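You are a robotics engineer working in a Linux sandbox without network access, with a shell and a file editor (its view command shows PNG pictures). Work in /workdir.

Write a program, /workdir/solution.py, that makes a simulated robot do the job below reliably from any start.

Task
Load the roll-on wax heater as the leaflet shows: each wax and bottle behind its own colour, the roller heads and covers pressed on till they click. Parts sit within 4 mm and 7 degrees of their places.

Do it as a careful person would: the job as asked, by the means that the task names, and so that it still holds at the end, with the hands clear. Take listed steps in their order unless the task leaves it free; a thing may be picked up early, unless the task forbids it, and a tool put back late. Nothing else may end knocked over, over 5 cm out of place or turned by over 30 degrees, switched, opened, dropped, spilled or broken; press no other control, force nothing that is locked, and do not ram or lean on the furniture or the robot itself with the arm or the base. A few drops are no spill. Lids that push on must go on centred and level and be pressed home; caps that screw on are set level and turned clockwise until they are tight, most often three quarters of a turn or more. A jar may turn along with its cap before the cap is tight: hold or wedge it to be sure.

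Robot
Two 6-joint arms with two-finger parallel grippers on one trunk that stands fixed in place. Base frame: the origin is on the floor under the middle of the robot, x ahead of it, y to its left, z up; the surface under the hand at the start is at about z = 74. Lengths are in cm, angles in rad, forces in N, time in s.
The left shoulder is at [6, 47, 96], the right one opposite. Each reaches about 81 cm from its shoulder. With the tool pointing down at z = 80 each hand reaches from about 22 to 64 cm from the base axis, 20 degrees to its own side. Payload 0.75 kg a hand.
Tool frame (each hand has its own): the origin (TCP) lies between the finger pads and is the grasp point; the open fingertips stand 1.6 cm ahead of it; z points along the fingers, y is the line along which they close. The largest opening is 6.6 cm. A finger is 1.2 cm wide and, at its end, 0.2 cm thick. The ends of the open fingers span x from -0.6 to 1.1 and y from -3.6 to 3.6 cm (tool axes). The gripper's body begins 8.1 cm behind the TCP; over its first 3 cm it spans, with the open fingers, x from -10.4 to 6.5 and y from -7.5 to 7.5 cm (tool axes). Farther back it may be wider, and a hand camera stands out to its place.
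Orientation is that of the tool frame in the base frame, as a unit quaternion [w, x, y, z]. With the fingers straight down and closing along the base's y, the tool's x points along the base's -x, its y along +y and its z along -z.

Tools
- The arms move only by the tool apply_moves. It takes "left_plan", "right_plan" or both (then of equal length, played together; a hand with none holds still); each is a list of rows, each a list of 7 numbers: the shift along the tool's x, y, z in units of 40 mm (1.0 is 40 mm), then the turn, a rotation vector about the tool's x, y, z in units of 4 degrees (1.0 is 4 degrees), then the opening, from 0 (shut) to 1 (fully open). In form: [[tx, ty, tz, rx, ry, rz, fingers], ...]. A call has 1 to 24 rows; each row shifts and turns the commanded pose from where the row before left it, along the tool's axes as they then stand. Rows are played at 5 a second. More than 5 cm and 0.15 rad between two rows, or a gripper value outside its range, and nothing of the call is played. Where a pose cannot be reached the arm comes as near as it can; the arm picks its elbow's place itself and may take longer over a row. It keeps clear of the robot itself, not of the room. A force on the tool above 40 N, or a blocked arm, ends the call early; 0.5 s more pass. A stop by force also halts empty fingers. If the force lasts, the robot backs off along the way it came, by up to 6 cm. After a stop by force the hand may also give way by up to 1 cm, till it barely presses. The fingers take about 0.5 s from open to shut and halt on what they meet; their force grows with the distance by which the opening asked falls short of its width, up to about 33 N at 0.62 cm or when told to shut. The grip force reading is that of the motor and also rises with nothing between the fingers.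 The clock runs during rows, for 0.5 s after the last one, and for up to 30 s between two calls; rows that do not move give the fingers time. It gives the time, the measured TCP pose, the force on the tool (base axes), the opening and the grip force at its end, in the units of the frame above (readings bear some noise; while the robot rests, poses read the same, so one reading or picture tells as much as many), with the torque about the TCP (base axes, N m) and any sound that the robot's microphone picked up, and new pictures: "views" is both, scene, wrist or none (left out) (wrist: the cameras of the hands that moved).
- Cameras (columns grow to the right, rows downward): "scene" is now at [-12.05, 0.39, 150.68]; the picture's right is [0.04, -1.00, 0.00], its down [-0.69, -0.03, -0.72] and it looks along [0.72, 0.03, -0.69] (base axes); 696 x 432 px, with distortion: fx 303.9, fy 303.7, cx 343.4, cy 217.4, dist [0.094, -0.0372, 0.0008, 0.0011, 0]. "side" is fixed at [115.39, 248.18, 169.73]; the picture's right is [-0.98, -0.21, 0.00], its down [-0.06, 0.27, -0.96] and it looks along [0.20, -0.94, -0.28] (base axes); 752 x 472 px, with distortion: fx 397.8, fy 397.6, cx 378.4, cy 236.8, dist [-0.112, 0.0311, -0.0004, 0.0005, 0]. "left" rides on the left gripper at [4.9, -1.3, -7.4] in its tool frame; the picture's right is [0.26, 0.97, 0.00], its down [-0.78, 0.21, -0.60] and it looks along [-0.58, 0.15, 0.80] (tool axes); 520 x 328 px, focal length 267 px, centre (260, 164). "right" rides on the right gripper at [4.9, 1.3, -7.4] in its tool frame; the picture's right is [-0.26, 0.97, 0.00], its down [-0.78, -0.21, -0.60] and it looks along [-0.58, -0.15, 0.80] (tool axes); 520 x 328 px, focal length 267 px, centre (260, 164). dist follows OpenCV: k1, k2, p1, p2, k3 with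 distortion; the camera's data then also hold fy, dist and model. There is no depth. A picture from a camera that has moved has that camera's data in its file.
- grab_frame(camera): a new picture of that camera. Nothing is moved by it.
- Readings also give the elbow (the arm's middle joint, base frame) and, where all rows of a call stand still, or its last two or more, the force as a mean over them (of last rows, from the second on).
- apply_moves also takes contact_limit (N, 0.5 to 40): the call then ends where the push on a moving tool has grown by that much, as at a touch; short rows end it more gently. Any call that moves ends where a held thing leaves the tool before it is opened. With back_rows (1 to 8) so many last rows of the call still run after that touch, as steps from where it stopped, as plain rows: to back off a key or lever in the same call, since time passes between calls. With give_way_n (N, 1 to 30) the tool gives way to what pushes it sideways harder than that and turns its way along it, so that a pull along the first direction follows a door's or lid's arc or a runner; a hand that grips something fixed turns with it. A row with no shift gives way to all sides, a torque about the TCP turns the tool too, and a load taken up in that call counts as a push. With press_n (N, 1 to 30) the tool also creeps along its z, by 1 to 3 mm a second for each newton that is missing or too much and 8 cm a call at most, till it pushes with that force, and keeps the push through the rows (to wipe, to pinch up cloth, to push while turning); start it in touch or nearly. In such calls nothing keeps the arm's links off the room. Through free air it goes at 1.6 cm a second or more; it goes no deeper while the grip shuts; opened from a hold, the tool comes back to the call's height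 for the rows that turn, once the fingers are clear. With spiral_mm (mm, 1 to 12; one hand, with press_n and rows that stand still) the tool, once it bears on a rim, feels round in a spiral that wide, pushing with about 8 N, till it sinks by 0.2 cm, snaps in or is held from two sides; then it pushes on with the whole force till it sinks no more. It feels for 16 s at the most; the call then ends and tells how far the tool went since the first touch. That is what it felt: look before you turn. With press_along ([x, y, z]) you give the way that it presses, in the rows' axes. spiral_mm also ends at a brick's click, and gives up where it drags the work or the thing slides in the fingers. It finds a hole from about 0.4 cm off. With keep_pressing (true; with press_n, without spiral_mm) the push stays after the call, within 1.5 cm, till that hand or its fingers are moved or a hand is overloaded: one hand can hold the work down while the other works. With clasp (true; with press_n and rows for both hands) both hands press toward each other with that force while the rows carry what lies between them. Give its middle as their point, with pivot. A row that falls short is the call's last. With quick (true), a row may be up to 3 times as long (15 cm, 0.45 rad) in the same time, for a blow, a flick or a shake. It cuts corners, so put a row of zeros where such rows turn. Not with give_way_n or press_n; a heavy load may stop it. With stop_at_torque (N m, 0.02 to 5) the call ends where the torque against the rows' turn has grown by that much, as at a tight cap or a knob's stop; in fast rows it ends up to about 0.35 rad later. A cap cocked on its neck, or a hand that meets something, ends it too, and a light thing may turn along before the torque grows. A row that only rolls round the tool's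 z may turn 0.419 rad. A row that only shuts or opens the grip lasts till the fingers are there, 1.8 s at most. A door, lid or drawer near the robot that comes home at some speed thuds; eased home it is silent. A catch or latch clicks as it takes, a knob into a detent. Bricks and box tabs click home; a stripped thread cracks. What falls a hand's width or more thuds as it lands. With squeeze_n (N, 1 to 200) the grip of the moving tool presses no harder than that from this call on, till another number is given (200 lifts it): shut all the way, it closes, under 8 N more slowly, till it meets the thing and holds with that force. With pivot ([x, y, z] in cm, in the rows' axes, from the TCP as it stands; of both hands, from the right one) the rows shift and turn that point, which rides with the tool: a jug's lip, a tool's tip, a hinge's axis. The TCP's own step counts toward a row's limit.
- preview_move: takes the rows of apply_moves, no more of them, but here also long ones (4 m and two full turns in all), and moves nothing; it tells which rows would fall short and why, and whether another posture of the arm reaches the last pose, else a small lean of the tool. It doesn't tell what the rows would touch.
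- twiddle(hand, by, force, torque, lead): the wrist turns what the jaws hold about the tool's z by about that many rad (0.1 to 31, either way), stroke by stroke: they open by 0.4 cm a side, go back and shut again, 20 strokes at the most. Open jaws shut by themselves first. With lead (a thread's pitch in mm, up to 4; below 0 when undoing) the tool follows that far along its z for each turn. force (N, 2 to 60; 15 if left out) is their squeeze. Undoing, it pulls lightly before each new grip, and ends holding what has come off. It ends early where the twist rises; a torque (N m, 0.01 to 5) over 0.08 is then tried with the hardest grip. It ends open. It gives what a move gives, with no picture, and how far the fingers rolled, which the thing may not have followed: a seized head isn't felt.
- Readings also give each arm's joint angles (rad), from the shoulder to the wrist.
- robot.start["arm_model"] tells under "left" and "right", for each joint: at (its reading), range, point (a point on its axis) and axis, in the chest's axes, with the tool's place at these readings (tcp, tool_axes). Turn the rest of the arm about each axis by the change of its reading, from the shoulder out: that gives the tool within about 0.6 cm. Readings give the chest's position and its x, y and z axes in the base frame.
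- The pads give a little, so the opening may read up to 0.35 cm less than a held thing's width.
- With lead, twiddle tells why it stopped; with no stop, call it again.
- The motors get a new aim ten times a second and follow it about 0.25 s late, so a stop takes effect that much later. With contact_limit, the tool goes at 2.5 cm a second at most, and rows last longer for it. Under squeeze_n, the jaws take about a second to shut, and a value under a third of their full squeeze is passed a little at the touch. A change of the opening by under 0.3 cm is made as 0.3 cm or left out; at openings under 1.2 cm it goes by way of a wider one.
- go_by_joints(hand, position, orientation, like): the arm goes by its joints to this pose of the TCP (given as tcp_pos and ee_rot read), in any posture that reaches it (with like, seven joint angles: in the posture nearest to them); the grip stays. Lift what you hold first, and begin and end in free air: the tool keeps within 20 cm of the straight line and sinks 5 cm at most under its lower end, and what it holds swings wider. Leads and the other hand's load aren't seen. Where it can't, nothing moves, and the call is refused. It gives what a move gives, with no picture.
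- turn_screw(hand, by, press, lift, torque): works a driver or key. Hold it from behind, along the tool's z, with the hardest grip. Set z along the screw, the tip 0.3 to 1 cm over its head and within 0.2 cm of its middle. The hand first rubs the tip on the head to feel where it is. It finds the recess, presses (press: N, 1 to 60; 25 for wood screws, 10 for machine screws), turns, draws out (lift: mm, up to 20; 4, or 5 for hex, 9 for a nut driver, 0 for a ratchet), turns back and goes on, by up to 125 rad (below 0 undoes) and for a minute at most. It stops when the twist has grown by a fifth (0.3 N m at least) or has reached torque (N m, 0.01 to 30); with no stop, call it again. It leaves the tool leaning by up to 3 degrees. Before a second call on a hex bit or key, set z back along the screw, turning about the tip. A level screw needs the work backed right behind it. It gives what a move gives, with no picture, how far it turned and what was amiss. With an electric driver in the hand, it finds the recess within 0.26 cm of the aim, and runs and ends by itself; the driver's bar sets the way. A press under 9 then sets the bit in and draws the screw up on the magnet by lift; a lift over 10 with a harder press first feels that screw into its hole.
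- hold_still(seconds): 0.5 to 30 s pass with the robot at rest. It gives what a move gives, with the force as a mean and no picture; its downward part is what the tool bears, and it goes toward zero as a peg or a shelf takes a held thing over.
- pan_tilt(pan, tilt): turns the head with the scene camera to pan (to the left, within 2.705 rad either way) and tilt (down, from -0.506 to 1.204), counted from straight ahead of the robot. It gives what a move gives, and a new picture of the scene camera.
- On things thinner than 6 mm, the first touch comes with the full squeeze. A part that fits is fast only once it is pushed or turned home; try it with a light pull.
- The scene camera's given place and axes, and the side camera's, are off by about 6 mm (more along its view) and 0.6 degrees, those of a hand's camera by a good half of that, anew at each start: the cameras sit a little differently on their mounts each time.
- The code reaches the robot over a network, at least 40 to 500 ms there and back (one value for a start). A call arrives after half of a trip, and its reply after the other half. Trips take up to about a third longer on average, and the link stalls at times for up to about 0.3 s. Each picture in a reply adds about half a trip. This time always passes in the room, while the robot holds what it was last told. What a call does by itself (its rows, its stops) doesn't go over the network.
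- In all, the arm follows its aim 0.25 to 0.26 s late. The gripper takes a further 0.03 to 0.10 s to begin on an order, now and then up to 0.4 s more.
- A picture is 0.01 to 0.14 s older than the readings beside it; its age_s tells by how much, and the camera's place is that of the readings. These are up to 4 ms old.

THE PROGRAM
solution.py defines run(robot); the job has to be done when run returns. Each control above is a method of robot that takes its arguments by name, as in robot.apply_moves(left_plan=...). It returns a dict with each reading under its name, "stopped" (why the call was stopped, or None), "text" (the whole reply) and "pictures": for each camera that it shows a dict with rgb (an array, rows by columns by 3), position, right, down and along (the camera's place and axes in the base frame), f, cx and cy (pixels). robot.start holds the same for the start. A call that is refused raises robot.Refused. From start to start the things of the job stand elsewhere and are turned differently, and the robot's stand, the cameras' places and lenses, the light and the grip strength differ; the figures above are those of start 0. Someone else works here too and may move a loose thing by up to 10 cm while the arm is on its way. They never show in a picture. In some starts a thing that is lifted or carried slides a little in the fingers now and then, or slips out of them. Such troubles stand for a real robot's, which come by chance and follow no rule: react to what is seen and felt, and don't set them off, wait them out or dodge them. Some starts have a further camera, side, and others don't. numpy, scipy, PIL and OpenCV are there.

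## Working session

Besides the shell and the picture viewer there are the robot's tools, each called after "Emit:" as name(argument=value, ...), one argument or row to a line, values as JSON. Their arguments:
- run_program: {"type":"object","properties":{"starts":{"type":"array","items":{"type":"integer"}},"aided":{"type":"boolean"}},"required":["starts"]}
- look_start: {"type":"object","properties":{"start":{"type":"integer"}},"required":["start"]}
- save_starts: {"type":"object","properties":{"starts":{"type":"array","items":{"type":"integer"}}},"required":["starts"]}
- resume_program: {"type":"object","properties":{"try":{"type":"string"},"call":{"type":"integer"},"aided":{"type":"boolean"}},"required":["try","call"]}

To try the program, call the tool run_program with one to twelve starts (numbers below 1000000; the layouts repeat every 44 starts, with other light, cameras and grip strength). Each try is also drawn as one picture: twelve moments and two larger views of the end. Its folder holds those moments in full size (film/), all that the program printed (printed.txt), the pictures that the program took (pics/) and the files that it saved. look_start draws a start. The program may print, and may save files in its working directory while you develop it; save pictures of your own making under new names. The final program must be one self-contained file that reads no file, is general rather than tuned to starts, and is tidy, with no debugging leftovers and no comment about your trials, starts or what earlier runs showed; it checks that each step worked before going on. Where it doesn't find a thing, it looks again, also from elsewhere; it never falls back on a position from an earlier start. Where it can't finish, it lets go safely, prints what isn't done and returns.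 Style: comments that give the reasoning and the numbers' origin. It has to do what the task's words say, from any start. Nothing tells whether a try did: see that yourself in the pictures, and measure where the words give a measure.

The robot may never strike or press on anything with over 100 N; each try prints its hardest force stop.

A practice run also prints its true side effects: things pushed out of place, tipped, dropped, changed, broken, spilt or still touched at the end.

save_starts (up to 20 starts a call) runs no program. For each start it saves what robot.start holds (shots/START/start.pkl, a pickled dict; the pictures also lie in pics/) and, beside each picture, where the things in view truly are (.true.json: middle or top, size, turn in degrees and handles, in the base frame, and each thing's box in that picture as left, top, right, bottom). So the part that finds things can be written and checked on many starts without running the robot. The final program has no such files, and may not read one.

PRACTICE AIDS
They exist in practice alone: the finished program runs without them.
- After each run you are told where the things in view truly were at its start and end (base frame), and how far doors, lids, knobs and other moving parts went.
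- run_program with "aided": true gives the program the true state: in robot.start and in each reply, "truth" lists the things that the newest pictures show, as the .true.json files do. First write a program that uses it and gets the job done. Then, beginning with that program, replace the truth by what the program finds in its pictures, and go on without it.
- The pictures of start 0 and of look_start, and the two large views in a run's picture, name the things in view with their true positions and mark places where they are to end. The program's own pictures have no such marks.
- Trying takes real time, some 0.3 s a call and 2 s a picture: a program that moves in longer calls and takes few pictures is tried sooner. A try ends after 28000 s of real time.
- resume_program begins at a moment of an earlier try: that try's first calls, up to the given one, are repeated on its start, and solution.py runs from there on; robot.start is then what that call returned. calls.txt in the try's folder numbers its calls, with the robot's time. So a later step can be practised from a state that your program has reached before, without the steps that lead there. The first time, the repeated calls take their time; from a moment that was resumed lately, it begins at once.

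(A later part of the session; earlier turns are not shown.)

View /workdir/tmp/a.png

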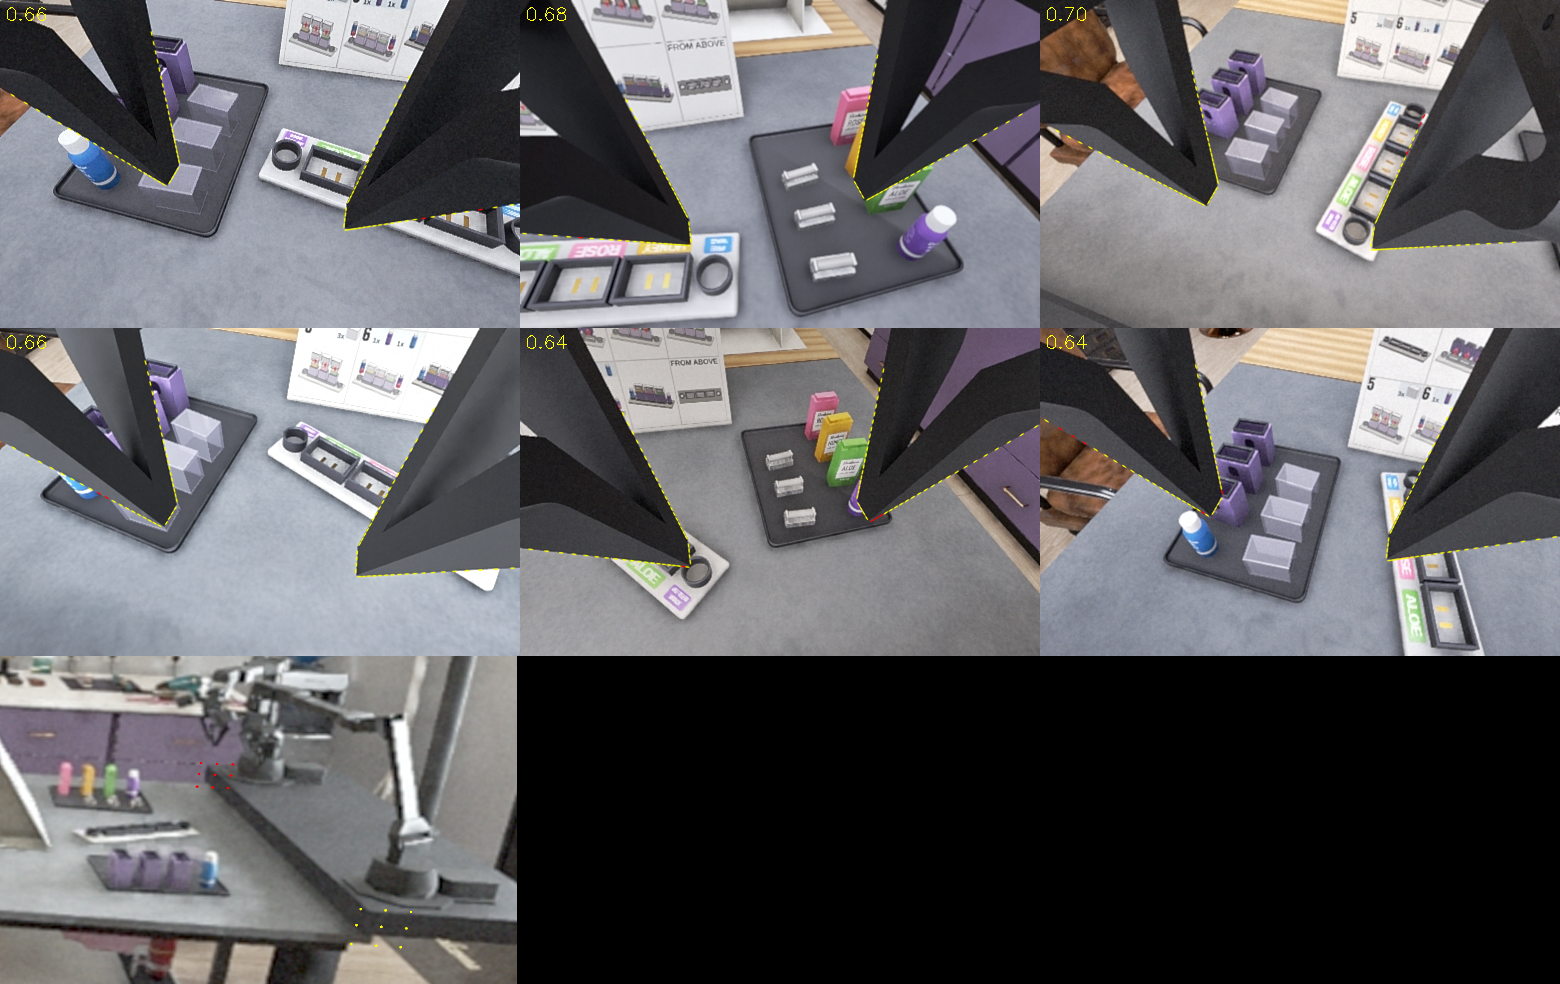

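```bash
cd /workdir; ls . src tmp runs; cat src/a_geom.py src/b_shapes.py
```

```text
.:
pics
runs
shots
solution.py
src
start0
tmp

runs:
003_start0
004_start0
005_start0

src:
a_geom.py
b_shapes.py
c_view.py

tmp:
a.png
b.png
cal.py
dev.py
fing.py
fing2.py
fing3.py
kin.py
lib0.py
m.png
models.py
mont.py
plat.py
rect.py
show.py
stiff.py
tw.pkl
from functools import cached_property

import cv2
import numpy as np
from scipy.spatial.transform import Rotation

# ---------------------------------------------------------------- geometry
# Lengths are cm and angles degrees unless a name or comment says otherwise.
EX, EY, EZ = np.eye(3)


def unit(v):
    return v / np.maximum(np.linalg.norm(v, axis=-1, keepdims=True), 1e-12)


def turn(axis, degrees):
    return Rotation.from_rotvec(np.radians(degrees) * unit(np.asarray(axis, float))).as_matrix()


def rotvec(R):
    return Rotation.from_matrix(R).as_rotvec()


def wrap(degrees, period=360.0):
    return (degrees + period / 2) % period - period / 2


class Pose:
    """A rigid placement: rotation matrix R and position p."""

    def __init__(self, p=(0, 0, 0), R=np.eye(3)):
        self.p, self.R = np.array(p, float), np.array(R, float)

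    def __mul__(self, other):
        return Pose(self.p + self.R @ other.p, self.R @ other.R)

    def inverse(self):
        return Pose(-self.R.T @ self.p, self.R.T)

    def carry(self, points):
        return np.asarray(points, float) @ self.R.T + self.p

    def shifted(self, shift):
        return Pose(self.p + shift, self.R)

    def moved(self, twist):
        """Turned about its own origin by twist[:3] (rad), shifted by twist[3:]; base axes."""
        return Pose(self.p + twist[3:], Rotation.from_rotvec(twist[:3]).as_matrix() @ self.R)

    def twist_from(self, other):
        return np.r_[rotvec(self.R @ other.R.T), self.p - other.p]

    @property
    def yaw(self):
        return np.degrees(np.arctan2(self.R[1, 0], self.R[0, 0]))

    @property
    def lean(self):
        return np.degrees(np.arccos(np.clip(self.R[2, 2], -1, 1)))


def standing(x, y, z, yaw):
    return Pose((x, y, z), turn(EZ, yaw))


def sigmas(lean, yaw, across, height):
    """Standard deviations of a twist from those of lean, yaw (degrees), place and height."""
    return np.r_[np.radians([lean, lean, yaw]), across, across, height]


# ------------------------------------------------------------------ shapes
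COLOURS = ("blue", "honey", "rose", "aloe", "purple", "pale", "dark")


class Shape:
    """What a thing shows to a camera: its edges, and the convex blocks that hide what is behind.

    The origin is the middle of the foot, x runs along the length and z is up. Each edge sample
    has a direction and a contrast: +1 where the side given by `side` is the brighter one, -1
    where it is the darker one, 0 where that depends on light and background."""
    SPACING = 0.6

    def __init__(self, clear=False):
        self.samples, self.blocks, self.rods, self.spots = [], [], [], []
        self.clear = clear

    def line(self, a, b, side=(0, 0, 0), contrast=0, weight=1.0, margin=0.25):
        a, b = np.array(a, float), np.array(b, float)
        length = np.linalg.norm(b - a)
        count = max(1, int(round((length - 2 * margin) / self.SPACING)))
        for s in margin + (np.arange(count) + 0.5) / count * (length - 2 * margin):
            self.samples.append(np.r_[a + (b - a) * s / length, (b - a) / length, side, contrast, weight])

    def rectangle(self, size, z, at=(0, 0), **edge):
        corners = [np.array([at[0] + i * size[0] / 2, at[1] + j * size[1] / 2, z])
                   for i, j in ((-1, -1), (1, -1), (1, 1), (-1, 1))]
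        for a, b in zip(corners, corners[1:] + corners[:1]):
            self.line(a, b, side=np.cross(EZ, unit(b - a)), **edge)

    def uprights(self, size, low, high, at=(0, 0), **edge):
        for i in (-1, 1):
            for j in (-1, 1):
                x, y = at[0] + i * size[0] / 2, at[1] + j * size[1] / 2
                self.line((x, y, low), (x, y, high), **edge)

    def circle(self, radius, z, at=(0, 0), contrast=0, weight=1.0):
        for a in np.linspace(0, 2 * np.pi, int(2 * np.pi * radius / self.SPACING), endpoint=False):
            out = np.array([np.cos(a), np.sin(a), 0])
            self.samples.append(np.r_[(*at, z) + radius * out, np.cross(EZ, out), -out, contrast, weight])

    def block(self, size, low, high, at=(0, 0)):
        self.blocks.append((at[0], at[1], size[0] / 2, size[1] / 2, low, high, False))

    def rod(self, a, b, radius):
        self.rods.append((np.array(a, float), np.array(b, float), radius))

    def cylinder(self, radius, low, high, at=(0, 0)):
        self.rod((*at, low), (*at, high), radius)
        self.blocks.append((at[0], at[1], radius, radius, low, high, True))

    def paint(self, colour, xs, ys, zs):
        """Marks a grid of points on the surface as having this colour."""
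        self.spots += [(x, y, z, COLOURS.index(colour)) for x in xs for y in ys for z in zs]

    def box(self, size, low, high, at=(0, 0), **edge):
        self.block(size, low, high, at)
        self.rectangle(size, low, at, **edge)
        self.rectangle(size, high, at, **edge)
        self.uprights(size, low, high, at, **edge)

    def walls(self, outer, inner, low, high, at=(0, 0)):
        for s in (-1, 1):
            self.block(((outer[0] - inner[0]) / 2, outer[1]), low, high,
                       (at[0] + s * (outer[0] + inner[0]) / 4, at[1]))
            self.block((outer[0], (outer[1] - inner[1]) / 2), low, high,
                       (at[0], at[1] + s * (outer[1] + inner[1]) / 4))

    def finish(self):
        self.samples, self.blocks = np.array(self.samples), np.array(self.blocks, float).reshape(-1, 7)
        self.spots = np.array(self.spots, float).reshape(-1, 4)
        return self

    def edges(self, eye):
        """The edge samples, with the outlines of round parts as seen from `eye` (own axes)."""
        rows = [self.samples]
        for a, b, radius in self.rods:
            axis = unit(b - a)
            towards = eye - a - axis * (axis @ (eye - a))
            cos = min(radius / max(np.linalg.norm(towards), 1e-6), 1)
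            steps = np.arange(0.4, np.linalg.norm(b - a) - 0.3, self.SPACING)[:, None]
            for s in (-1, 1):
                out = cos * unit(towards) + s * np.sqrt(1 - cos ** 2) * np.cross(axis, unit(towards))
                rows.append(np.c_[a + radius * out + steps * axis,
                                  np.tile(np.r_[axis, -out, 0, 1], (len(steps), 1))])
        return np.vstack(rows)

    def hides(self, eye, points):
        """Which points lie behind a block as seen from `eye` (all in own axes).

        The blocks count 0.3 mm smaller, so that a point on a near edge is not hidden by them."""
        hidden = np.zeros(len(points), bool)
        if not len(self.blocks) or not len(points):
            return hidden
        b = self.blocks
        ray = points - eye
        ray = np.where(np.abs(ray) < 1e-9, 1e-9, ray)[:, None]
        low = np.c_[b[:, :2] - b[:, 2:4], b[:, 4]] + 0.03
        high = np.c_[b[:, :2] + b[:, 2:4], b[:, 5]] - 0.03
        t0, t1 = (low - eye) / ray, (high - eye) / ray
        enter, leave = np.minimum(t0, t1).max(2), np.maximum(t0, t1).min(2)
        for k in np.flatnonzero(b[:, 6]):
            d, o = ray[:, 0, :2], eye[:2] - b[k, :2]
            a, mid = (d * d).sum(1), -d @ o
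            square = mid ** 2 - a * (o @ o - (b[k, 2] - 0.03) ** 2)
            root = np.sqrt(np.maximum(square, 0))
            enter[:, k] = np.maximum(enter[:, k], (mid - root) / a)
            leave[:, k] = np.where(square > 0, np.minimum(leave[:, k], (mid + root) / a), -1)
        return ((enter < leave) & (enter < 1) & (leave > 0)).any(1)
```

```bash
cd /workdir; cat src/c_view.py
```

```text
# ------------------------------------------------------------------ vision
# Middle and half width of the hues (degrees) of the first five COLOURS, measured on the parts.
HUES = ((205, 22), (42, 17), (335, 22), (105, 30), (270, 24))


class View:
    """One picture. `frame` is the tool (or head camera) it was taken from; a fit corrects it."""

    def __init__(self, picture, frame, spread, mask=None):
        self.rgb = picture["rgb"]
        self.image = self.rgb.astype(np.float32)
        self.height, self.width = self.rgb.shape[:2]
        self.focal = np.array([picture["f"], picture.get("fy", picture["f"])])
        self.centre = np.array([picture["cx"], picture["cy"]]) + CENTRE
        self.dist = np.array(picture.get("dist", np.zeros(5)), float)
        axes = Rotation.from_matrix(np.array([picture[k] for k in ("right", "down", "along")]).T)
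        self.read = frame
        self.mount = frame.inverse() * Pose(picture["position"], axes.as_matrix())
        self.frame = self.prior = frame
        self.spread = spread
        self.free = np.ones((self.height, self.width), bool) if mask is None else mask

    @property
    def camera(self):
        return self.frame * self.mount

    def project(self, points):
        """Pixels and depths of points in the base frame."""
        local = self.camera.inverse().carry(points)
        xy = local[..., :2] / np.maximum(local[..., 2:], 0.1)
        if self.dist.any():
            k1, k2, p1, p2, k3 = self.dist[:5]
            x, y = xy[..., 0], xy[..., 1]
            r2 = np.minimum(x * x + y * y, 2.5)
            scale = 1 + r2 * (k1 + r2 * (k2 + r2 * k3))
            xy = np.stack([x * scale + 2 * p1 * x * y + p2 * (r2 + 2 * x * x),
                           y * scale + p1 * (r2 + 2 * y * y) + 2 * p2 * x * y], -1)
        return xy * self.focal + self.centre, local[..., 2]

    def slopes(self, points):
        """How the pixels change with the points: one 2 x 3 matrix each."""
        pixels, _ = self.project(points)
        return np.stack([self.project(points + 0.01 * e)[0] - pixels for e in np.eye(3)], -1) / 0.01

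    def ground(self, pixels, z):
        """Where the rays of these pixels meet the level z."""
        flat = (np.asarray(pixels, float).reshape(-1, 1, 2) - self.centre) / self.focal
        xy = cv2.undistortPoints(flat, np.eye(3), self.dist).reshape(-1, 2)
        camera = self.camera
        rays = np.c_[xy, np.ones(len(xy))] @ camera.R.T
        return camera.p + rays * ((z - camera.p[2]) / rays[:, 2:])

    def sees(self, pixels, depth, margin=3):
        """Which projected points are inside the picture and clear of the hand's own fingers."""
        x, y = np.round(pixels[..., 0]).astype(int), np.round(pixels[..., 1]).astype(int)
        inside = (depth > 2) & (x >= margin) & (y >= margin) \
            & (x < self.width - margin) & (y < self.height - margin)
        return inside & self.free[np.clip(y, 0, self.height - 1), np.clip(x, 0, self.width - 1)]

    @cached_property
    def edge_maps(self):
        """For each of 16 directions, how much like an edge across it each pixel's surroundings are."""
        smooth = cv2.GaussianBlur(self.image, (0, 0), 0.9)
        gx, gy = (cv2.Sobel(smooth, cv2.CV_32F, dx, 1 - dx) / 8 for dx in (1, 0))
        xx, yy, xy = (cv2.GaussianBlur(m.mean(2), (0, 0), 0.7) for m in (gx * gx, gy * gy, gx * gy))
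        strength = np.hypot(xx - yy, 2 * xy)
        angle = 0.5 * np.arctan2(2 * xy, xx - yy)
        # Strong and faint edges count alike from 3 grey levels a pixel on; only ridges count.
        ridge = strength / np.maximum(cv2.dilate(strength, np.ones((3, 3), np.uint8)), 1e-3)
        edge = strength / (strength + 3.0 ** 2) * ridge ** 2
        maps = []
        for k in range(16):
            match = edge * np.cos(angle - k * np.pi / 16) ** 24
            match = cv2.GaussianBlur(cv2.dilate(match, np.ones((3, 3), np.uint8)), (0, 0), 1.2)
            # Print and clutter have edges everywhere, which is no evidence of this one.
            maps.append(match - 0.7 * cv2.blur(match, (25, 25)))
        return np.array(maps) * self.free

    @cached_property
    def colour_maps(self):
        """For each of COLOURS, how much like it each pixel is (0 to 1)."""
        smooth = cv2.GaussianBlur(self.image, (0, 0), 0.7)
        # The table and the fingers are grey and fill most of a picture: they give the colour cast.
        plain = smooth[::4, ::4].reshape(-1, 3) + 1
        plain = plain[(np.ptp(plain, axis=1) < 0.3 * plain.max(1)) & (plain.max(1) > 40) & (plain.max(1) < 235)]
        if len(plain):
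            smooth = smooth / np.median(plain / plain.mean(1, keepdims=True), 0).astype(np.float32)
        hue, saturation, value = cv2.split(cv2.cvtColor(smooth, cv2.COLOR_RGB2HSV))
        vivid = np.clip((saturation - 0.12) / 0.12, 0, 1) * np.clip((saturation * value - 10) / 10, 0, 1)
        maps = [vivid * np.clip((width - np.abs(wrap(hue - middle))) / 8 + 0.5, 0, 1) for middle, width in HUES]
        level = max(np.median(value), 50)
        maps.append((1 - vivid) * np.clip((value / level - 1.05) / 0.35, 0, 1))
        maps.append((1 - vivid) * np.clip((0.95 - value / level) / 0.25, 0, 1))
        return np.array(maps, np.float32) * self.free

    def sample(self, pixels, image=None):
        """Interpolated values at an array of pixels."""
        image = self.image if image is None else image
        flat = pixels.reshape(len(pixels), -1, 2).astype(np.float32)
        values = cv2.remap(image, flat[..., 0], flat[..., 1], cv2.INTER_CUBIC,
                           borderMode=cv2.BORDER_REPLICATE)
        return values.reshape(pixels.shape[:-1] + image.shape[2:])


class Body:
    """A shape with its present best pose, and how far that may be off (None: taken as it is)."""

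    def __init__(self, shape, pose, spread=None):
        self.shape, self.pose, self.prior, self.spread = shape, pose, pose, spread


def in_sight(eye, points, owner, bodies):
    """Which points of `owner` no body hides. Clear plastic hides only its own far edges."""
    keep = np.ones(len(points), bool)
    for body in bodies:
        if body is owner or not body.shape.clear:
            back = body.pose.inverse()
            keep[keep] = ~body.shape.hides(back.carry(eye), back.carry(points[keep]))
    return keep


class Trace:
    """The edges of one body that one view can see, and the picture's steps across them."""
    STEP = 0.5

    def __init__(self, view, body, bodies):
        self.view, self.body = view, body
        eye = view.camera.p
        rows = body.shape.edges(body.pose.inverse().carry(eye))
        points = body.pose.carry(rows[:, :3])
        keep = view.sees(*view.project(points))
        self.index = np.flatnonzero(keep)
        rows, points = rows[keep], points[keep]
        keep = in_sight(eye, points, body, bodies)
        rows, points, self.index = rows[keep], points[keep], self.index[keep]
        slopes = view.slopes(points)
        along = np.einsum("nij,nj->ni", slopes, rows[:, 3:6] @ body.pose.R.T)
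        side = np.einsum("nij,nj->ni", slopes, rows[:, 6:9] @ body.pose.R.T)
        self.local = rows[:, :3]
        self.pixels = view.project(points)[0]
        self.length = np.linalg.norm(along, axis=1) * Shape.SPACING
        self.along = unit(along)
        self.normal = self.along[:, ::-1] * (1, -1)
        self.contrast = rows[:, 9] * np.sign((side * self.normal).sum(1))
        # A sample that is foreshortened to a few pixels tells less than a long one.
        self.weight = rows[:, 10] * np.clip(self.length / 6, 0, 1)

    def __len__(self):
        return len(self.local)

    def search(self, reach):
        """Finds the steps of colour within `reach` pixels of each sample, to a part of a pixel."""
        offsets = np.arange(-reach - 1.5, reach + 1.51, self.STEP)
        taps = np.linspace(-0.5, 0.5, 5)[:, None] * np.clip(self.length, 3, 12)[:, None, None]
        grid = self.pixels[:, None, None] + taps[:, :, None] * self.along[:, None, None] \
            + offsets[:, None] * self.normal[:, None, None]
        profile = self.view.sample(grid).mean(1)
        change = (profile[:, 3:] + profile[:, 2:-1] - profile[:, 1:-2] - profile[:, :-3]) / 2
        bright = change.mean(2)
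        strength = np.sqrt((change ** 2).mean(2))
        left, mid, right = strength[:, :-2], strength[:, 1:-1], strength[:, 2:]
        peak = (mid > left) & (mid >= right) & (bright[:, 1:-1] * self.contrast[:, None] >= 0)
        between = 0.5 * (left - right) / np.minimum(left - 2 * mid + right, -1e-6)
        self.found = (offsets[2:-3] + self.STEP / 2) + self.STEP * np.clip(between, -0.5, 0.5)
        # Grain gives steps of some 3 grey levels; beside a strong step, a weak one is its halo.
        nearby = cv2.dilate(mid, np.ones((1, 11), np.uint8))
        self.belief = peak * mid ** 2 / (mid ** 2 + 7.0 ** 2) * (mid / np.maximum(nearby, 1e-3)) ** 2

    def misfit(self, blur):
        """For each sample: how far the likeliest step lies from the model's edge, and its worth."""
        points = self.body.pose.carry(self.local)
        at = ((self.view.project(points)[0] - self.pixels) * self.normal).sum(1)
        gap = self.found - at[:, None]
        odds = self.belief * np.exp(-0.5 * (gap / blur) ** 2)
        total = odds.sum(1)
        return points, (odds * gap).sum(1) / np.maximum(total, 1e-9), total / (total + 0.15)


def fit(views, bodies, blurs=(3, 2, 1.3, 0.8), pairs=()):
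    """Moves the views and the free bodies till the model's edges lie on the pictures' steps.

    Gauss-Newton on all twists at once, each held to its prior by its spread. `blurs` is how many
    pixels a step may lie off in each round. `pairs` adds (view, body, own points, pixels, sigma).
    Leaves on each body `support`, the share of its visible edges found, and `doubt`, the standard
    deviations of its twist; returns the amount of edge found."""
    free = [b for b in bodies if b.spread is not None]
    slot = {id(x): slice(6 * k, 6 * k + 6) for k, x in enumerate(list(views) + free)}
    stiffness = np.concatenate([1 / x.spread ** 2 for x in list(views) + free])
    traces = []

    def add(view, body, points, slopes, gap, weight):
        J = np.zeros((len(gap), len(stiffness)))
        J[:, slot[id(view)]] = -np.c_[np.cross(points - view.frame.p, slopes), slopes]
        if body.spread is not None:
            J[:, slot[id(body)]] = np.c_[np.cross(points - body.pose.p, slopes), slopes]
        return J.T @ (J * weight[:, None]), J.T @ (weight * gap)

    for blur in blurs:
        traces = [t for t in (Trace(v, b, bodies) for v in views for b in bodies) if len(t)] if blur else []
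        for t in traces:
            t.search(2.5 * blur + 1)
        for _ in range(4):
            A = np.diag(stiffness)
            b = -stiffness * np.concatenate([v.frame.twist_from(v.prior) for v in views]
                                            + [x.pose.twist_from(x.prior) for x in free])
            terms = []
            for t in traces:
                points, gap, worth = t.misfit(blur)
                slopes = np.einsum("ni,nij->nj", t.normal, t.view.slopes(points))
                # Neighbouring samples err together, so each counts as if it were 1.5 blurs off.
                terms.append(add(t.view, t.body, points, slopes, gap, worth * t.weight / (1.5 * blur) ** 2))
            for view, body, local, pixels, sigma in pairs:
                points = body.pose.carry(local)
                gap = (pixels - view.project(points)[0]).ravel()
                terms.append(add(view, body, points.repeat(2, 0), view.slopes(points).reshape(-1, 3),
                                 gap, np.full(len(gap), sigma ** -2.0)))
            for dA, db in terms:
                A, b = A + dA, b + db
            step = np.linalg.solve(A, b)
            for v in views:
                v.frame = v.frame.moved(step[slot[id(v)]])
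            for x in free:
                x.pose = x.pose.moved(step[slot[id(x)]])
    doubt = np.sqrt(np.diag(np.linalg.inv(A)))
    for x in list(views) + free:
        x.doubt = doubt[slot[id(x)]]
    amount = 0.0
    for body in bodies:
        mine = [t for t in traces if t.body is body]
        found = sum((t.misfit(0.7)[2] * t.weight).sum() for t in mine)
        body.shown = sum(t.weight.sum() for t in mine)
        body.support = found / max(body.shown, 1e-9)
        amount += found
    return amount


def scan(view, movers, bodies, shifts):
    """How well the picture shows the movers at each of these shifts: (edges, colours), 0 to 1.

    A sample that a shift takes out of sight counts as not found."""
    eye = view.camera.p
    edge_parts, colour_parts = [], []
    for body in movers:
        t = Trace(view, body, bodies)
        direction = np.round(np.arctan2(t.normal[:, 1], t.normal[:, 0]) * 16 / np.pi).astype(int) % 16
        edge_parts.append(np.c_[body.pose.carry(t.local), direction, t.weight])
        points = body.pose.carry(body.shape.spots[:, :3])
        keep = view.sees(*view.project(points)) & in_sight(eye, points, body, bodies)
        colour_parts.append(np.c_[points, body.shape.spots[:, 3], np.ones(len(points))][keep])
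    scores = []
    for parts, maps, least in ((edge_parts, view.edge_maps, 4), (colour_parts, view.colour_maps, 2)):
        rows = np.vstack(parts)
        rows = rows[::1 + len(rows) // 300]
        slopes = view.slopes(rows[:, :3]).reshape(-1, 3).astype(np.float32)
        pixels = (shifts.astype(np.float32) @ slopes.T).reshape(len(shifts), -1, 2) + view.project(rows[:, :3])[0]
        x = np.clip(pixels[..., 0] + 0.5, 0, view.width - 1).astype(int)
        y = np.clip(pixels[..., 1] + 0.5, 0, view.height - 1).astype(int)
        scores.append(maps[rows[:, 3].astype(int), y, x] @ rows[:, 4] / max(rows[:, 4].sum(), least))
    return scores


def grid(u, v, reach, step):
    """Shifts along the directions u and v, on a disc."""
    ticks = np.arange(-int(reach / step), int(reach / step) + 1) * step
    a, b = (m.ravel() for m in np.meshgrid(ticks, ticks))
    keep = np.hypot(a, b) <= reach
    return a[keep, None] * u + b[keep, None] * v


def lock(view, bodies, reach=2.5, rolls=(0, -2, 2, -4, 4, -6, 6), tries=3):
    """Corrects a view whose place is some cm and degrees off, against bodies taken as they are."""
    start, camera = view.frame, view.camera
    fixed = [Body(b.shape, b.pose) for b in bodies]
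    distance = min(np.linalg.norm(b.pose.p - camera.p) for b in bodies)
    shifts = grid(camera.R[:, 0], camera.R[:, 1], reach, 2 * distance / view.focal[0])
    guesses = []
    for roll in rolls:
        rolled = Pose(camera.p, turn(camera.R[:, 2], roll) @ camera.R) * view.mount.inverse()
        view.frame = rolled
        edges, colours = scan(view, fixed, fixed, shifts)
        best = np.argmax(edges + 0.5 * colours)
        guesses.append((edges[best] + 0.5 * colours[best], rolled.shifted(-shifts[best])))
    results = []
    for _, view.frame in sorted(guesses, key=lambda g: -g[0])[:tries]:
        results.append((fit([view], fixed, (3.5, 2.5, 1.6, 1.0)), view.frame))
    amount, view.frame = max(results, key=lambda r: r[0], default=(0, start))
    return amount
```

```bash
cd /workdir; cat tmp/dev.py tmp/models.py tmp/kin.py tmp/lib0.py tmp/show.py
```

```text
import pickle,json,sys,time
CENTRE=-0.5
for f in ('a_geom','b_shapes','c_view'): exec(open(f'/workdir/src/{f}.py').read())
def tool(r,h):
    q=r[h+'_ee_rot']; return Pose(r[h+'_tcp_pos'],Rotation.from_quat([*q[1:],q[0]]).as_matrix())
def draw(view,bodies,sc=3,crop=None,flip=True,text='',gamma=.8):
    im=cv2.resize((255*(view.rgb[:,:,::-1]/255.)**gamma).astype('u1'),None,fx=sc,fy=sc,interpolation=cv2.INTER_CUBIC)
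    for b in bodies:
        t=Trace(view,b,bodies)
        if not len(t): continue
        t.search(3); w=t.misfit(.7)[2]
        for p,a,k in zip(t.pixels,t.along,w):
            p=(p+.5)*sc-.5
            cv2.line(im,tuple(((p-a*2)*8).astype(int)),tuple(((p+a*2)*8).astype(int)),(0,255,255) if k>.5 else (0,0,255),1,cv2.LINE_AA,3)
    if flip: im=im[::-1,::-1]
    if crop: x,y,w,h=[int(c*sc) for c in crop]; im=im[y:y+h,x:x+w]
    im=np.ascontiguousarray(im); cv2.putText(im,text,(5,20),0,.6,(0,255,255),1)
    return im
def mont(ims,nc,name='/workdir/tmp/a.png'):
    H=max(i.shape[0] for i in ims);W=max(i.shape[1] for i in ims)
    ims=[cv2.copyMakeBorder(i,0,H-i.shape[0],0,W-i.shape[1],0) for i in ims]
    while len(ims)%nc: ims.append(ims[0]*0)
    cv2.imwrite(name,np.vstack([np.hstack(ims[i:i+nc]) for i in range(0,len(ims),nc)]))
np.set_printoptions(precision=2,suppress=True,linewidth=200)
D=dict(
dock=dict(H=1.2,top=3.2,rtop=3.4,pitch=8.0,sy=.7,ox=7.6,oy=5.0,ix=6.6,iy=4.0,rx=14.6,ro=2.1,ri=1.7,ly=-3.4,lw=6.6,lh=2.2,ew=3.6,px=34.3,py=9.6,cx=7.0,cy=4.4),
piece=dict(w=6.4,d=3.8,h=7.9,cw=5.9,cd=3.3,top=8.5,iw=5.55,id=2.95,ww=1.6,wz=5.4,wh=1.),
cart=dict(w=5.,d=2.4,h=9.9,nw=4.4,nd=1.6,nh=10.45,top=10.6,tw=4.1,td=1.3,lw=3.9,l0=2.8,l1=7.4),
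head=dict(w=5.,d=2.4,h=1.2,cd=1.5,top=2.8,cw=5.,rz=2.05,rr=.65),
cover=dict(w=6.4,d=3.8,h=5.9),
bottle=dict(r=1.6,h=6.6,cr=1.15,c0=7.5,top=9.45,b0=.9,b1=1.4))
def dock(H,top,rtop,pitch,sy,ox,oy,ix,iy,rx,ro,ri,ly,lw,lh,ew,px,py,cx,cy):
    s=Shape(); s.block((34.2,9.5),0,H-.1)
    s.rectangle((px,py),H-.1,contrast=1,weight=.3,margin=.8)
    for k,c in zip((-1,0,1),('honey','rose','aloe')):
        at=(k*pitch,sy)
        s.walls((ox,oy),(ix,iy),H,top-.25,at); s.walls((ox,oy),(cx,cy),H,top,at)
        s.rectangle((ox,oy),H,at,contrast=-1); s.rectangle((ox,oy),top,at,weight=.7); s.uprights((ox,oy),H,top,at,weight=.7)
        s.rectangle((ix,iy),H,at,contrast=1); s.rectangle((cx,cy),top,at,weight=.3)
        s.rectangle((lw,lh),H,(k*pitch,ly),margin=.4)
        s.paint(c,k*pitch+np.linspace(-2.8,2.8,5),(ly-.8,ly+.8),(H,))
    for k,c in zip((-1,1),('blue','purple')):
        at=(k*rx,sy)
        s.cylinder(ro,H,rtop,at); s.circle(ro,H,at,contrast=-1); s.circle(ro,rtop,at,weight=.7)
        s.rectangle((ew,lh),H,(k*rx,ly),margin=.4)
        s.paint(c,k*rx+np.array([-1.4,-1.2,1.2,1.4]),(ly-.6,ly+.6),(H,))
    return s.finish()
def piece(w,d,h,cw,cd,top,iw,id,ww,wz,wh):
    s=Shape(); s.box((w,d),0,h); s.box((cw,cd),h,top,weight=.7); s.rectangle((iw,id),top,weight=.3)
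    for k in (-1,1):
        for j in (-1,1): s.line((j*ww/2,k*d/2,wz-wh/2),(j*ww/2,k*d/2,wz+wh/2),side=(j,0,0),contrast=1,margin=0)
    s.paint('purple',(-2.4,2.4),(-d/2,d/2),(2.6,4.8,7)); s.paint('purple',(-w/2,w/2),(-1,1),(2.6,4.8,7))
    return s.finish()
def cart(w,d,h,nw,nd,nh,top,tw,td,lw,l0,l1,colour='aloe'):
    s=Shape(); s.box((w,d),0,h); s.box((nw,nd),h,nh,weight=.5); s.rectangle((tw,td),top,weight=.5); s.block((tw,td),nh,top)
    for y in (-d/2,d/2):
        for j in (-1,1): s.line((j*lw/2,y,l0),(j*lw/2,y,l1),side=(-j,0,0),contrast=1)
        for z,j in ((l0,1),(l1,-1)): s.line((-lw/2,y,z),(lw/2,y,z),side=(0,0,j),contrast=1)
    s.paint(colour,(-1.8,0,1.8),(-d/2,d/2),(.7,8,9.3)); s.paint(colour,(-w/2,w/2),(-.6,.6),(1,5,9)); s.paint(colour,(-1.5,0,1.5),(0,),(top,))
    return s.finish()
def head(w,d,h,cd,top,cw,rz,rr):
    s=Shape(); s.box((w,d),0,h); s.rod((-2.2,0,rz),(2.2,0,rz),rr); s.block((4.6,.9),h,rz+.45)
    for k in (-1,1):
        s.block((.25,cd),h,top,(k*(cw/2-.125),0))
        s.line((k*cw/2,-cd/2,top),(k*cw/2,cd/2,top))
        for j in (-1,1): s.line((k*cw/2,j*cd/2,h),(k*cw/2,j*cd/2,top))
    s.paint('pale',(-1.8,0,1.8),(-d/2,d/2),(.7,)); s.paint('pale',(-1.8,0,1.8),(0,),(2.7,))
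    return s.finish()
def cover(w,d,h):
    s=Shape(clear=True); s.box((w,d),0,h); return s.finish()
def bottle(r,h,cr,c0,top,b0,b1,colour='blue'):
    s=Shape(); s.cylinder(r,0,h); s.cylinder(cr,c0,top); s.block((2,2),h,c0)
    s.circle(cr,top); s.circle(cr,c0); s.circle(r,b0);s.circle(r,b1); s.circle(r-.1,0.05,weight=.5)
    s.paint(colour,(-r,r),(0,),(2.5,4,6)); s.paint(colour,(0,),(-r,r),(2.5,4,6)); s.paint('pale',(-.5,.5),(-.5,.5),(top,))
    return s.finish()
def kind_of(name):
    for k,n in (('dock','dock'),('piece','piece'),('cart','cartridge'),('head','roller'),('cover','cover'),('bottle','bottle')):
        if n in name: return k
def make(name,dims=None):
    k=kind_of(name); kw=dict(dims or D[k])
    if k=='cart': kw['colour']=name.split()[0]
    if k=='bottle': kw['colour']='blue' if 'clean' in name else 'purple'
    return globals()[k](**kw)
def mask(hand,grow=22):
    m=np.zeros((328,520),'u1')
    cv2.fillPoly(m,[np.array([(186,238),(184,215),(73,0),(0,0),(0,218)]),np.array([(365,192),(354,173),(387,0),(520,0),(520,110)])],1)
    m=m[::-1,::-1] if hand=='right' else m[::-1]
    return cv2.dilate(np.ascontiguousarray(m),cv2.getStructuringElement(2,(grow+1,grow+1)))==0
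def truth_bodies(T):
    out=[]
    for t in T:
        if kind_of(t['name']):
            b=Body(make(t['name']),standing(*t['centre'][:2],t['foot_top_z'][0],t['yaw']),sigmas(.05,.3,.03,.03)); b.name=t['name']; out.append(b)
    return out
def calibrate(views,bodies,rounds=(2,1.5,1.2,1,.8,.8,.8,.8),fixed=(),sd=.1):
    keys=[(k,n) for k in D for n in D[k] if (k,n) not in fixed and any(kind_of(b.name)==k for b in bodies)]
    x0=np.array([D[k][n] for k,n in keys])
    items=list(views)+[b for b in bodies]; slot={id(x):slice(6*k,6*k+6) for k,x in enumerate(items)}; n0=6*len(items)
    stiff=np.concatenate([1/x.spread**2 for x in items]+[np.full(len(keys),sd**-2)])
    for blur in rounds:
      for it in range(2):
        for b in bodies: b.shape=make(b.name)
        pert={}
        for b in bodies:
            for j,(k,n) in enumerate(keys):
                if k==kind_of(b.name) and (k,n) not in pert:
                    dd=dict(D[k]); dd[n]+=1e-6; pert[(k,n)]=make(b.name,dd)
        A=np.diag(stiff); g=-stiff*np.concatenate([v.frame.twist_from(v.prior) for v in views]+[b.pose.twist_from(b.prior) for b in bodies]+[np.array([D[k][n] for k,n in keys])-x0])
        for v in views:
            for b in v.near:
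                t=Trace(v,b,v.near)
                if not len(t): continue
                t.search(2.5*blur+1); P,gap,w=t.misfit(blur); S=np.einsum('ni,nij->nj',t.normal,v.slopes(P))
                J=np.zeros((len(gap),len(stiff))); J[:,slot[id(v)]]=-np.c_[np.cross(P-v.frame.p,S),S]; J[:,slot[id(b)]]=np.c_[np.cross(P-b.pose.p,S),S]
                eye=b.pose.inverse().carry(v.camera.p); e0=b.shape.edges(eye)
                for j,(k,n) in enumerate(keys):
                    if k==kind_of(b.name):
                        e1=pert[(k,n)].edges(eye)
                        if e1.shape==e0.shape: J[:,n0+j]=(((e1-e0)[t.index,:3]/1e-6)@b.pose.R.T*S).sum(1)
                w=w*t.weight/(1.5*blur)**2; A+=J.T@(J*w[:,None]); g+=J.T@(w*gap)
        st=np.linalg.solve(A,g)
        for v in views: v.frame=v.frame.moved(st[slot[id(v)]])
        for b in bodies: b.pose=b.pose.moved(st[slot[id(b)]])
        for j,(k,n) in enumerate(keys): D[k][n]+=st[n0+j]
    sdv=np.sqrt(np.diag(np.linalg.inv(A)))[n0:]
    for kk in D: print(kk,' '.join('%s=%.2f(%d)'%(n,D[k][n],round(100*s)) for (k,n),s in zip(keys,sdv) if k==kk))
    for b in bodies: b.shape=make(b.name)
class Chain:
    def __init__(self, model, chest):
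        use = [k for k, axis in enumerate(model["axis"]) if np.any(axis)]
        self.use = use
        self.at = np.array(model["at"])[use]
        self.range = np.array(model["range"])[use]
        self.points = np.array(model["point"])[use] + chest
        self.axes = unit(np.array(model["axis"])[use])
        self.tool = Pose(model["tcp"] + chest, Rotation.from_matrix(np.array(model["tool_axes"]).T).as_matrix())

    def forward(self, q):
        carried, points, axes = Pose(), [], []
        for point, axis, angle in zip(self.points, self.axes, q - self.at):
            points.append(carried.carry(point)); axes.append(carried.R @ axis)
            R = Rotation.from_rotvec(angle * axis).as_matrix()
            carried = carried * Pose(point - R @ point, R)
        tool = carried * self.tool
        return tool, np.c_[axes, np.cross(axes, tool.p - np.array(points))].T

    def inverse(self, pose, q):
        for _ in range(30):
            tool, J = self.forward(q)
            gap = pose.twist_from(tool)
            if np.abs(gap).max() < 1e-5: break
            q = q + np.clip(np.linalg.solve(J, gap), -.3, .3)
        return q
import numpy as np, pickle
from scipy.spatial.transform import Rotation as Rot
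DOWN=np.array([[-1,0,0],[0,1,0],[0,0,-1.]])
def q2R(q): return Rot.from_quat([q[1],q[2],q[3],q[0]]).as_matrix()
def R2q(R):
    q=Rot.from_matrix(R).as_quat(); return [float(q[3]),*map(float,q[:3])]
def Rz(a): return Rot.from_euler('z',a,degrees=True).as_matrix()
def Ry(a): return Rot.from_euler('y',a,degrees=True).as_matrix()
def Rx(a): return Rot.from_euler('x',a,degrees=True).as_matrix()
SH={'left':np.array([6,47,96.]),'right':np.array([6,-47,96.])}
class Bot:
    def __init__(s,robot):
        s.r=robot; s.last=robot.start; s.op={'left':1.,'right':1.}; s.log=[]
        s.cmd={h:s.pose(h) for h in s.op}
        s.mount={}
        for h in s.op:
            if h in robot.start['pictures']:
                c=robot.start['pictures'][h]; p,R=s.pose(h)
                s.mount[h]=(R.T@(c['position']-p),R.T@np.array([c['right'],c['down'],c['along']]).T)
    def pose(s,h): return np.array(s.last[h+'_tcp_pos']),q2R(s.last[h+'_ee_rot'])
    def rows(s,h,p0,R0,p,R,step=3.,astep=.12,n=None):
        rv=Rot.from_matrix(R0.T@R).as_rotvec()
        n=n or max(1,int(np.ceil(max(np.linalg.norm(p-p0)/step,np.linalg.norm(rv)/astep))))
        out=[];Rc=R0
        for i in range(n):
            out.append([*(Rc.T@(p-p0)/n/4),*(np.degrees(rv/n)/4),s.op[h]]); Rc=Rc@Rot.from_rotvec(rv/n).as_matrix()
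        return [[float(v) for v in r] for r in out]
    def go(s,h,p,R,views=None,step=3.,tag='',hold=0,**kw):
        p=np.array(p,float)
        d=np.linalg.norm(p-19.97*R[:,2]-SH[h])
        if d>60: print('skip',tag,d); return
        p0,R0=s.cmd[h]
        rows=s.rows(h,p0,R0,p,R,step)+[[0,0,0,0,0,0,s.op[h]]]*hold
        while rows:
            k=dict(kw)
            if len(rows)<=24 and views: k['views']=views
            s.last=s.r.apply_moves(**{h+'_plan':rows[:24]},**k); rows=rows[24:]
            if s.last['stopped'] or 'out of reach' in s.last['text']:
                print(s.last['text']); s.save(); raise SystemExit
        s.cmd[h]=(p,R)
        pm,Rm=s.pose(h)
        print(len(s.log),tag,h,'aim',p.round(2),'err',(pm-p).round(2),np.degrees(Rot.from_matrix(Rm@R.T).as_rotvec()).round(2),'F',s.last[h+'_force'],'t',s.last['time'])
        s.log.append(dict(s.last,tag=tag,aim=(p,R)))
        return s.last
    def grab(s,c,tag=''):
        r=s.r.grab_frame(camera=c); print(len(s.log),tag,'grab',c); s.log.append(dict(s.last,**{**r,'tag':tag}))
    def look(s,h,tgt,az,el,d,**kw):
        R=Rz(az)@Ry(el-53)@DOWN
        cp,cR=s.mount[h]
        ax=R@cR[:,2]
        p=np.array(tgt)-d*ax-R@cp
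        return s.go(h,p,R,views='wrist',hold=1,**kw)
    def save(s): pickle.dump(s.log,open('log.pkl','wb'))
import pickle,cv2,numpy as np,sys
L=pickle.load(open(sys.argv[1]+'/log.pkl','rb'))
sc=float(sys.argv[2]); nc=int(sys.argv[3])
ims=[]
for a in sys.argv[4:]:
    i,*crop=a.split(':')
    r=L[int(i)]
    for c,p in r['pictures'].items():
        im=p['rgb'][::-1,::-1,::-1] if c in('left','right') else p['rgb'][:,:,::-1]
        if crop:
            x,y,w,h=map(int,crop[0].split(',')); im=im[y:y+h,x:x+w]
        im=cv2.resize(im,None,fx=sc,fy=sc,interpolation=cv2.INTER_CUBIC)
        cv2.putText(im,i+' '+r.get('tag',''),(5,20),0,.6,(0,255,255),1); ims.append(im)
H=max(i.shape[0] for i in ims);W=max(i.shape[1] for i in ims)
ims=[cv2.copyMakeBorder(i,0,H-i.shape[0],0,W-i.shape[1],0) for i in ims]
while len(ims)%nc: ims.append(ims[0]*0)
cv2.imwrite('tmp/a.png',np.vstack([np.hstack(ims[i:i+nc]) for i in range(0,len(ims),nc)]))
```

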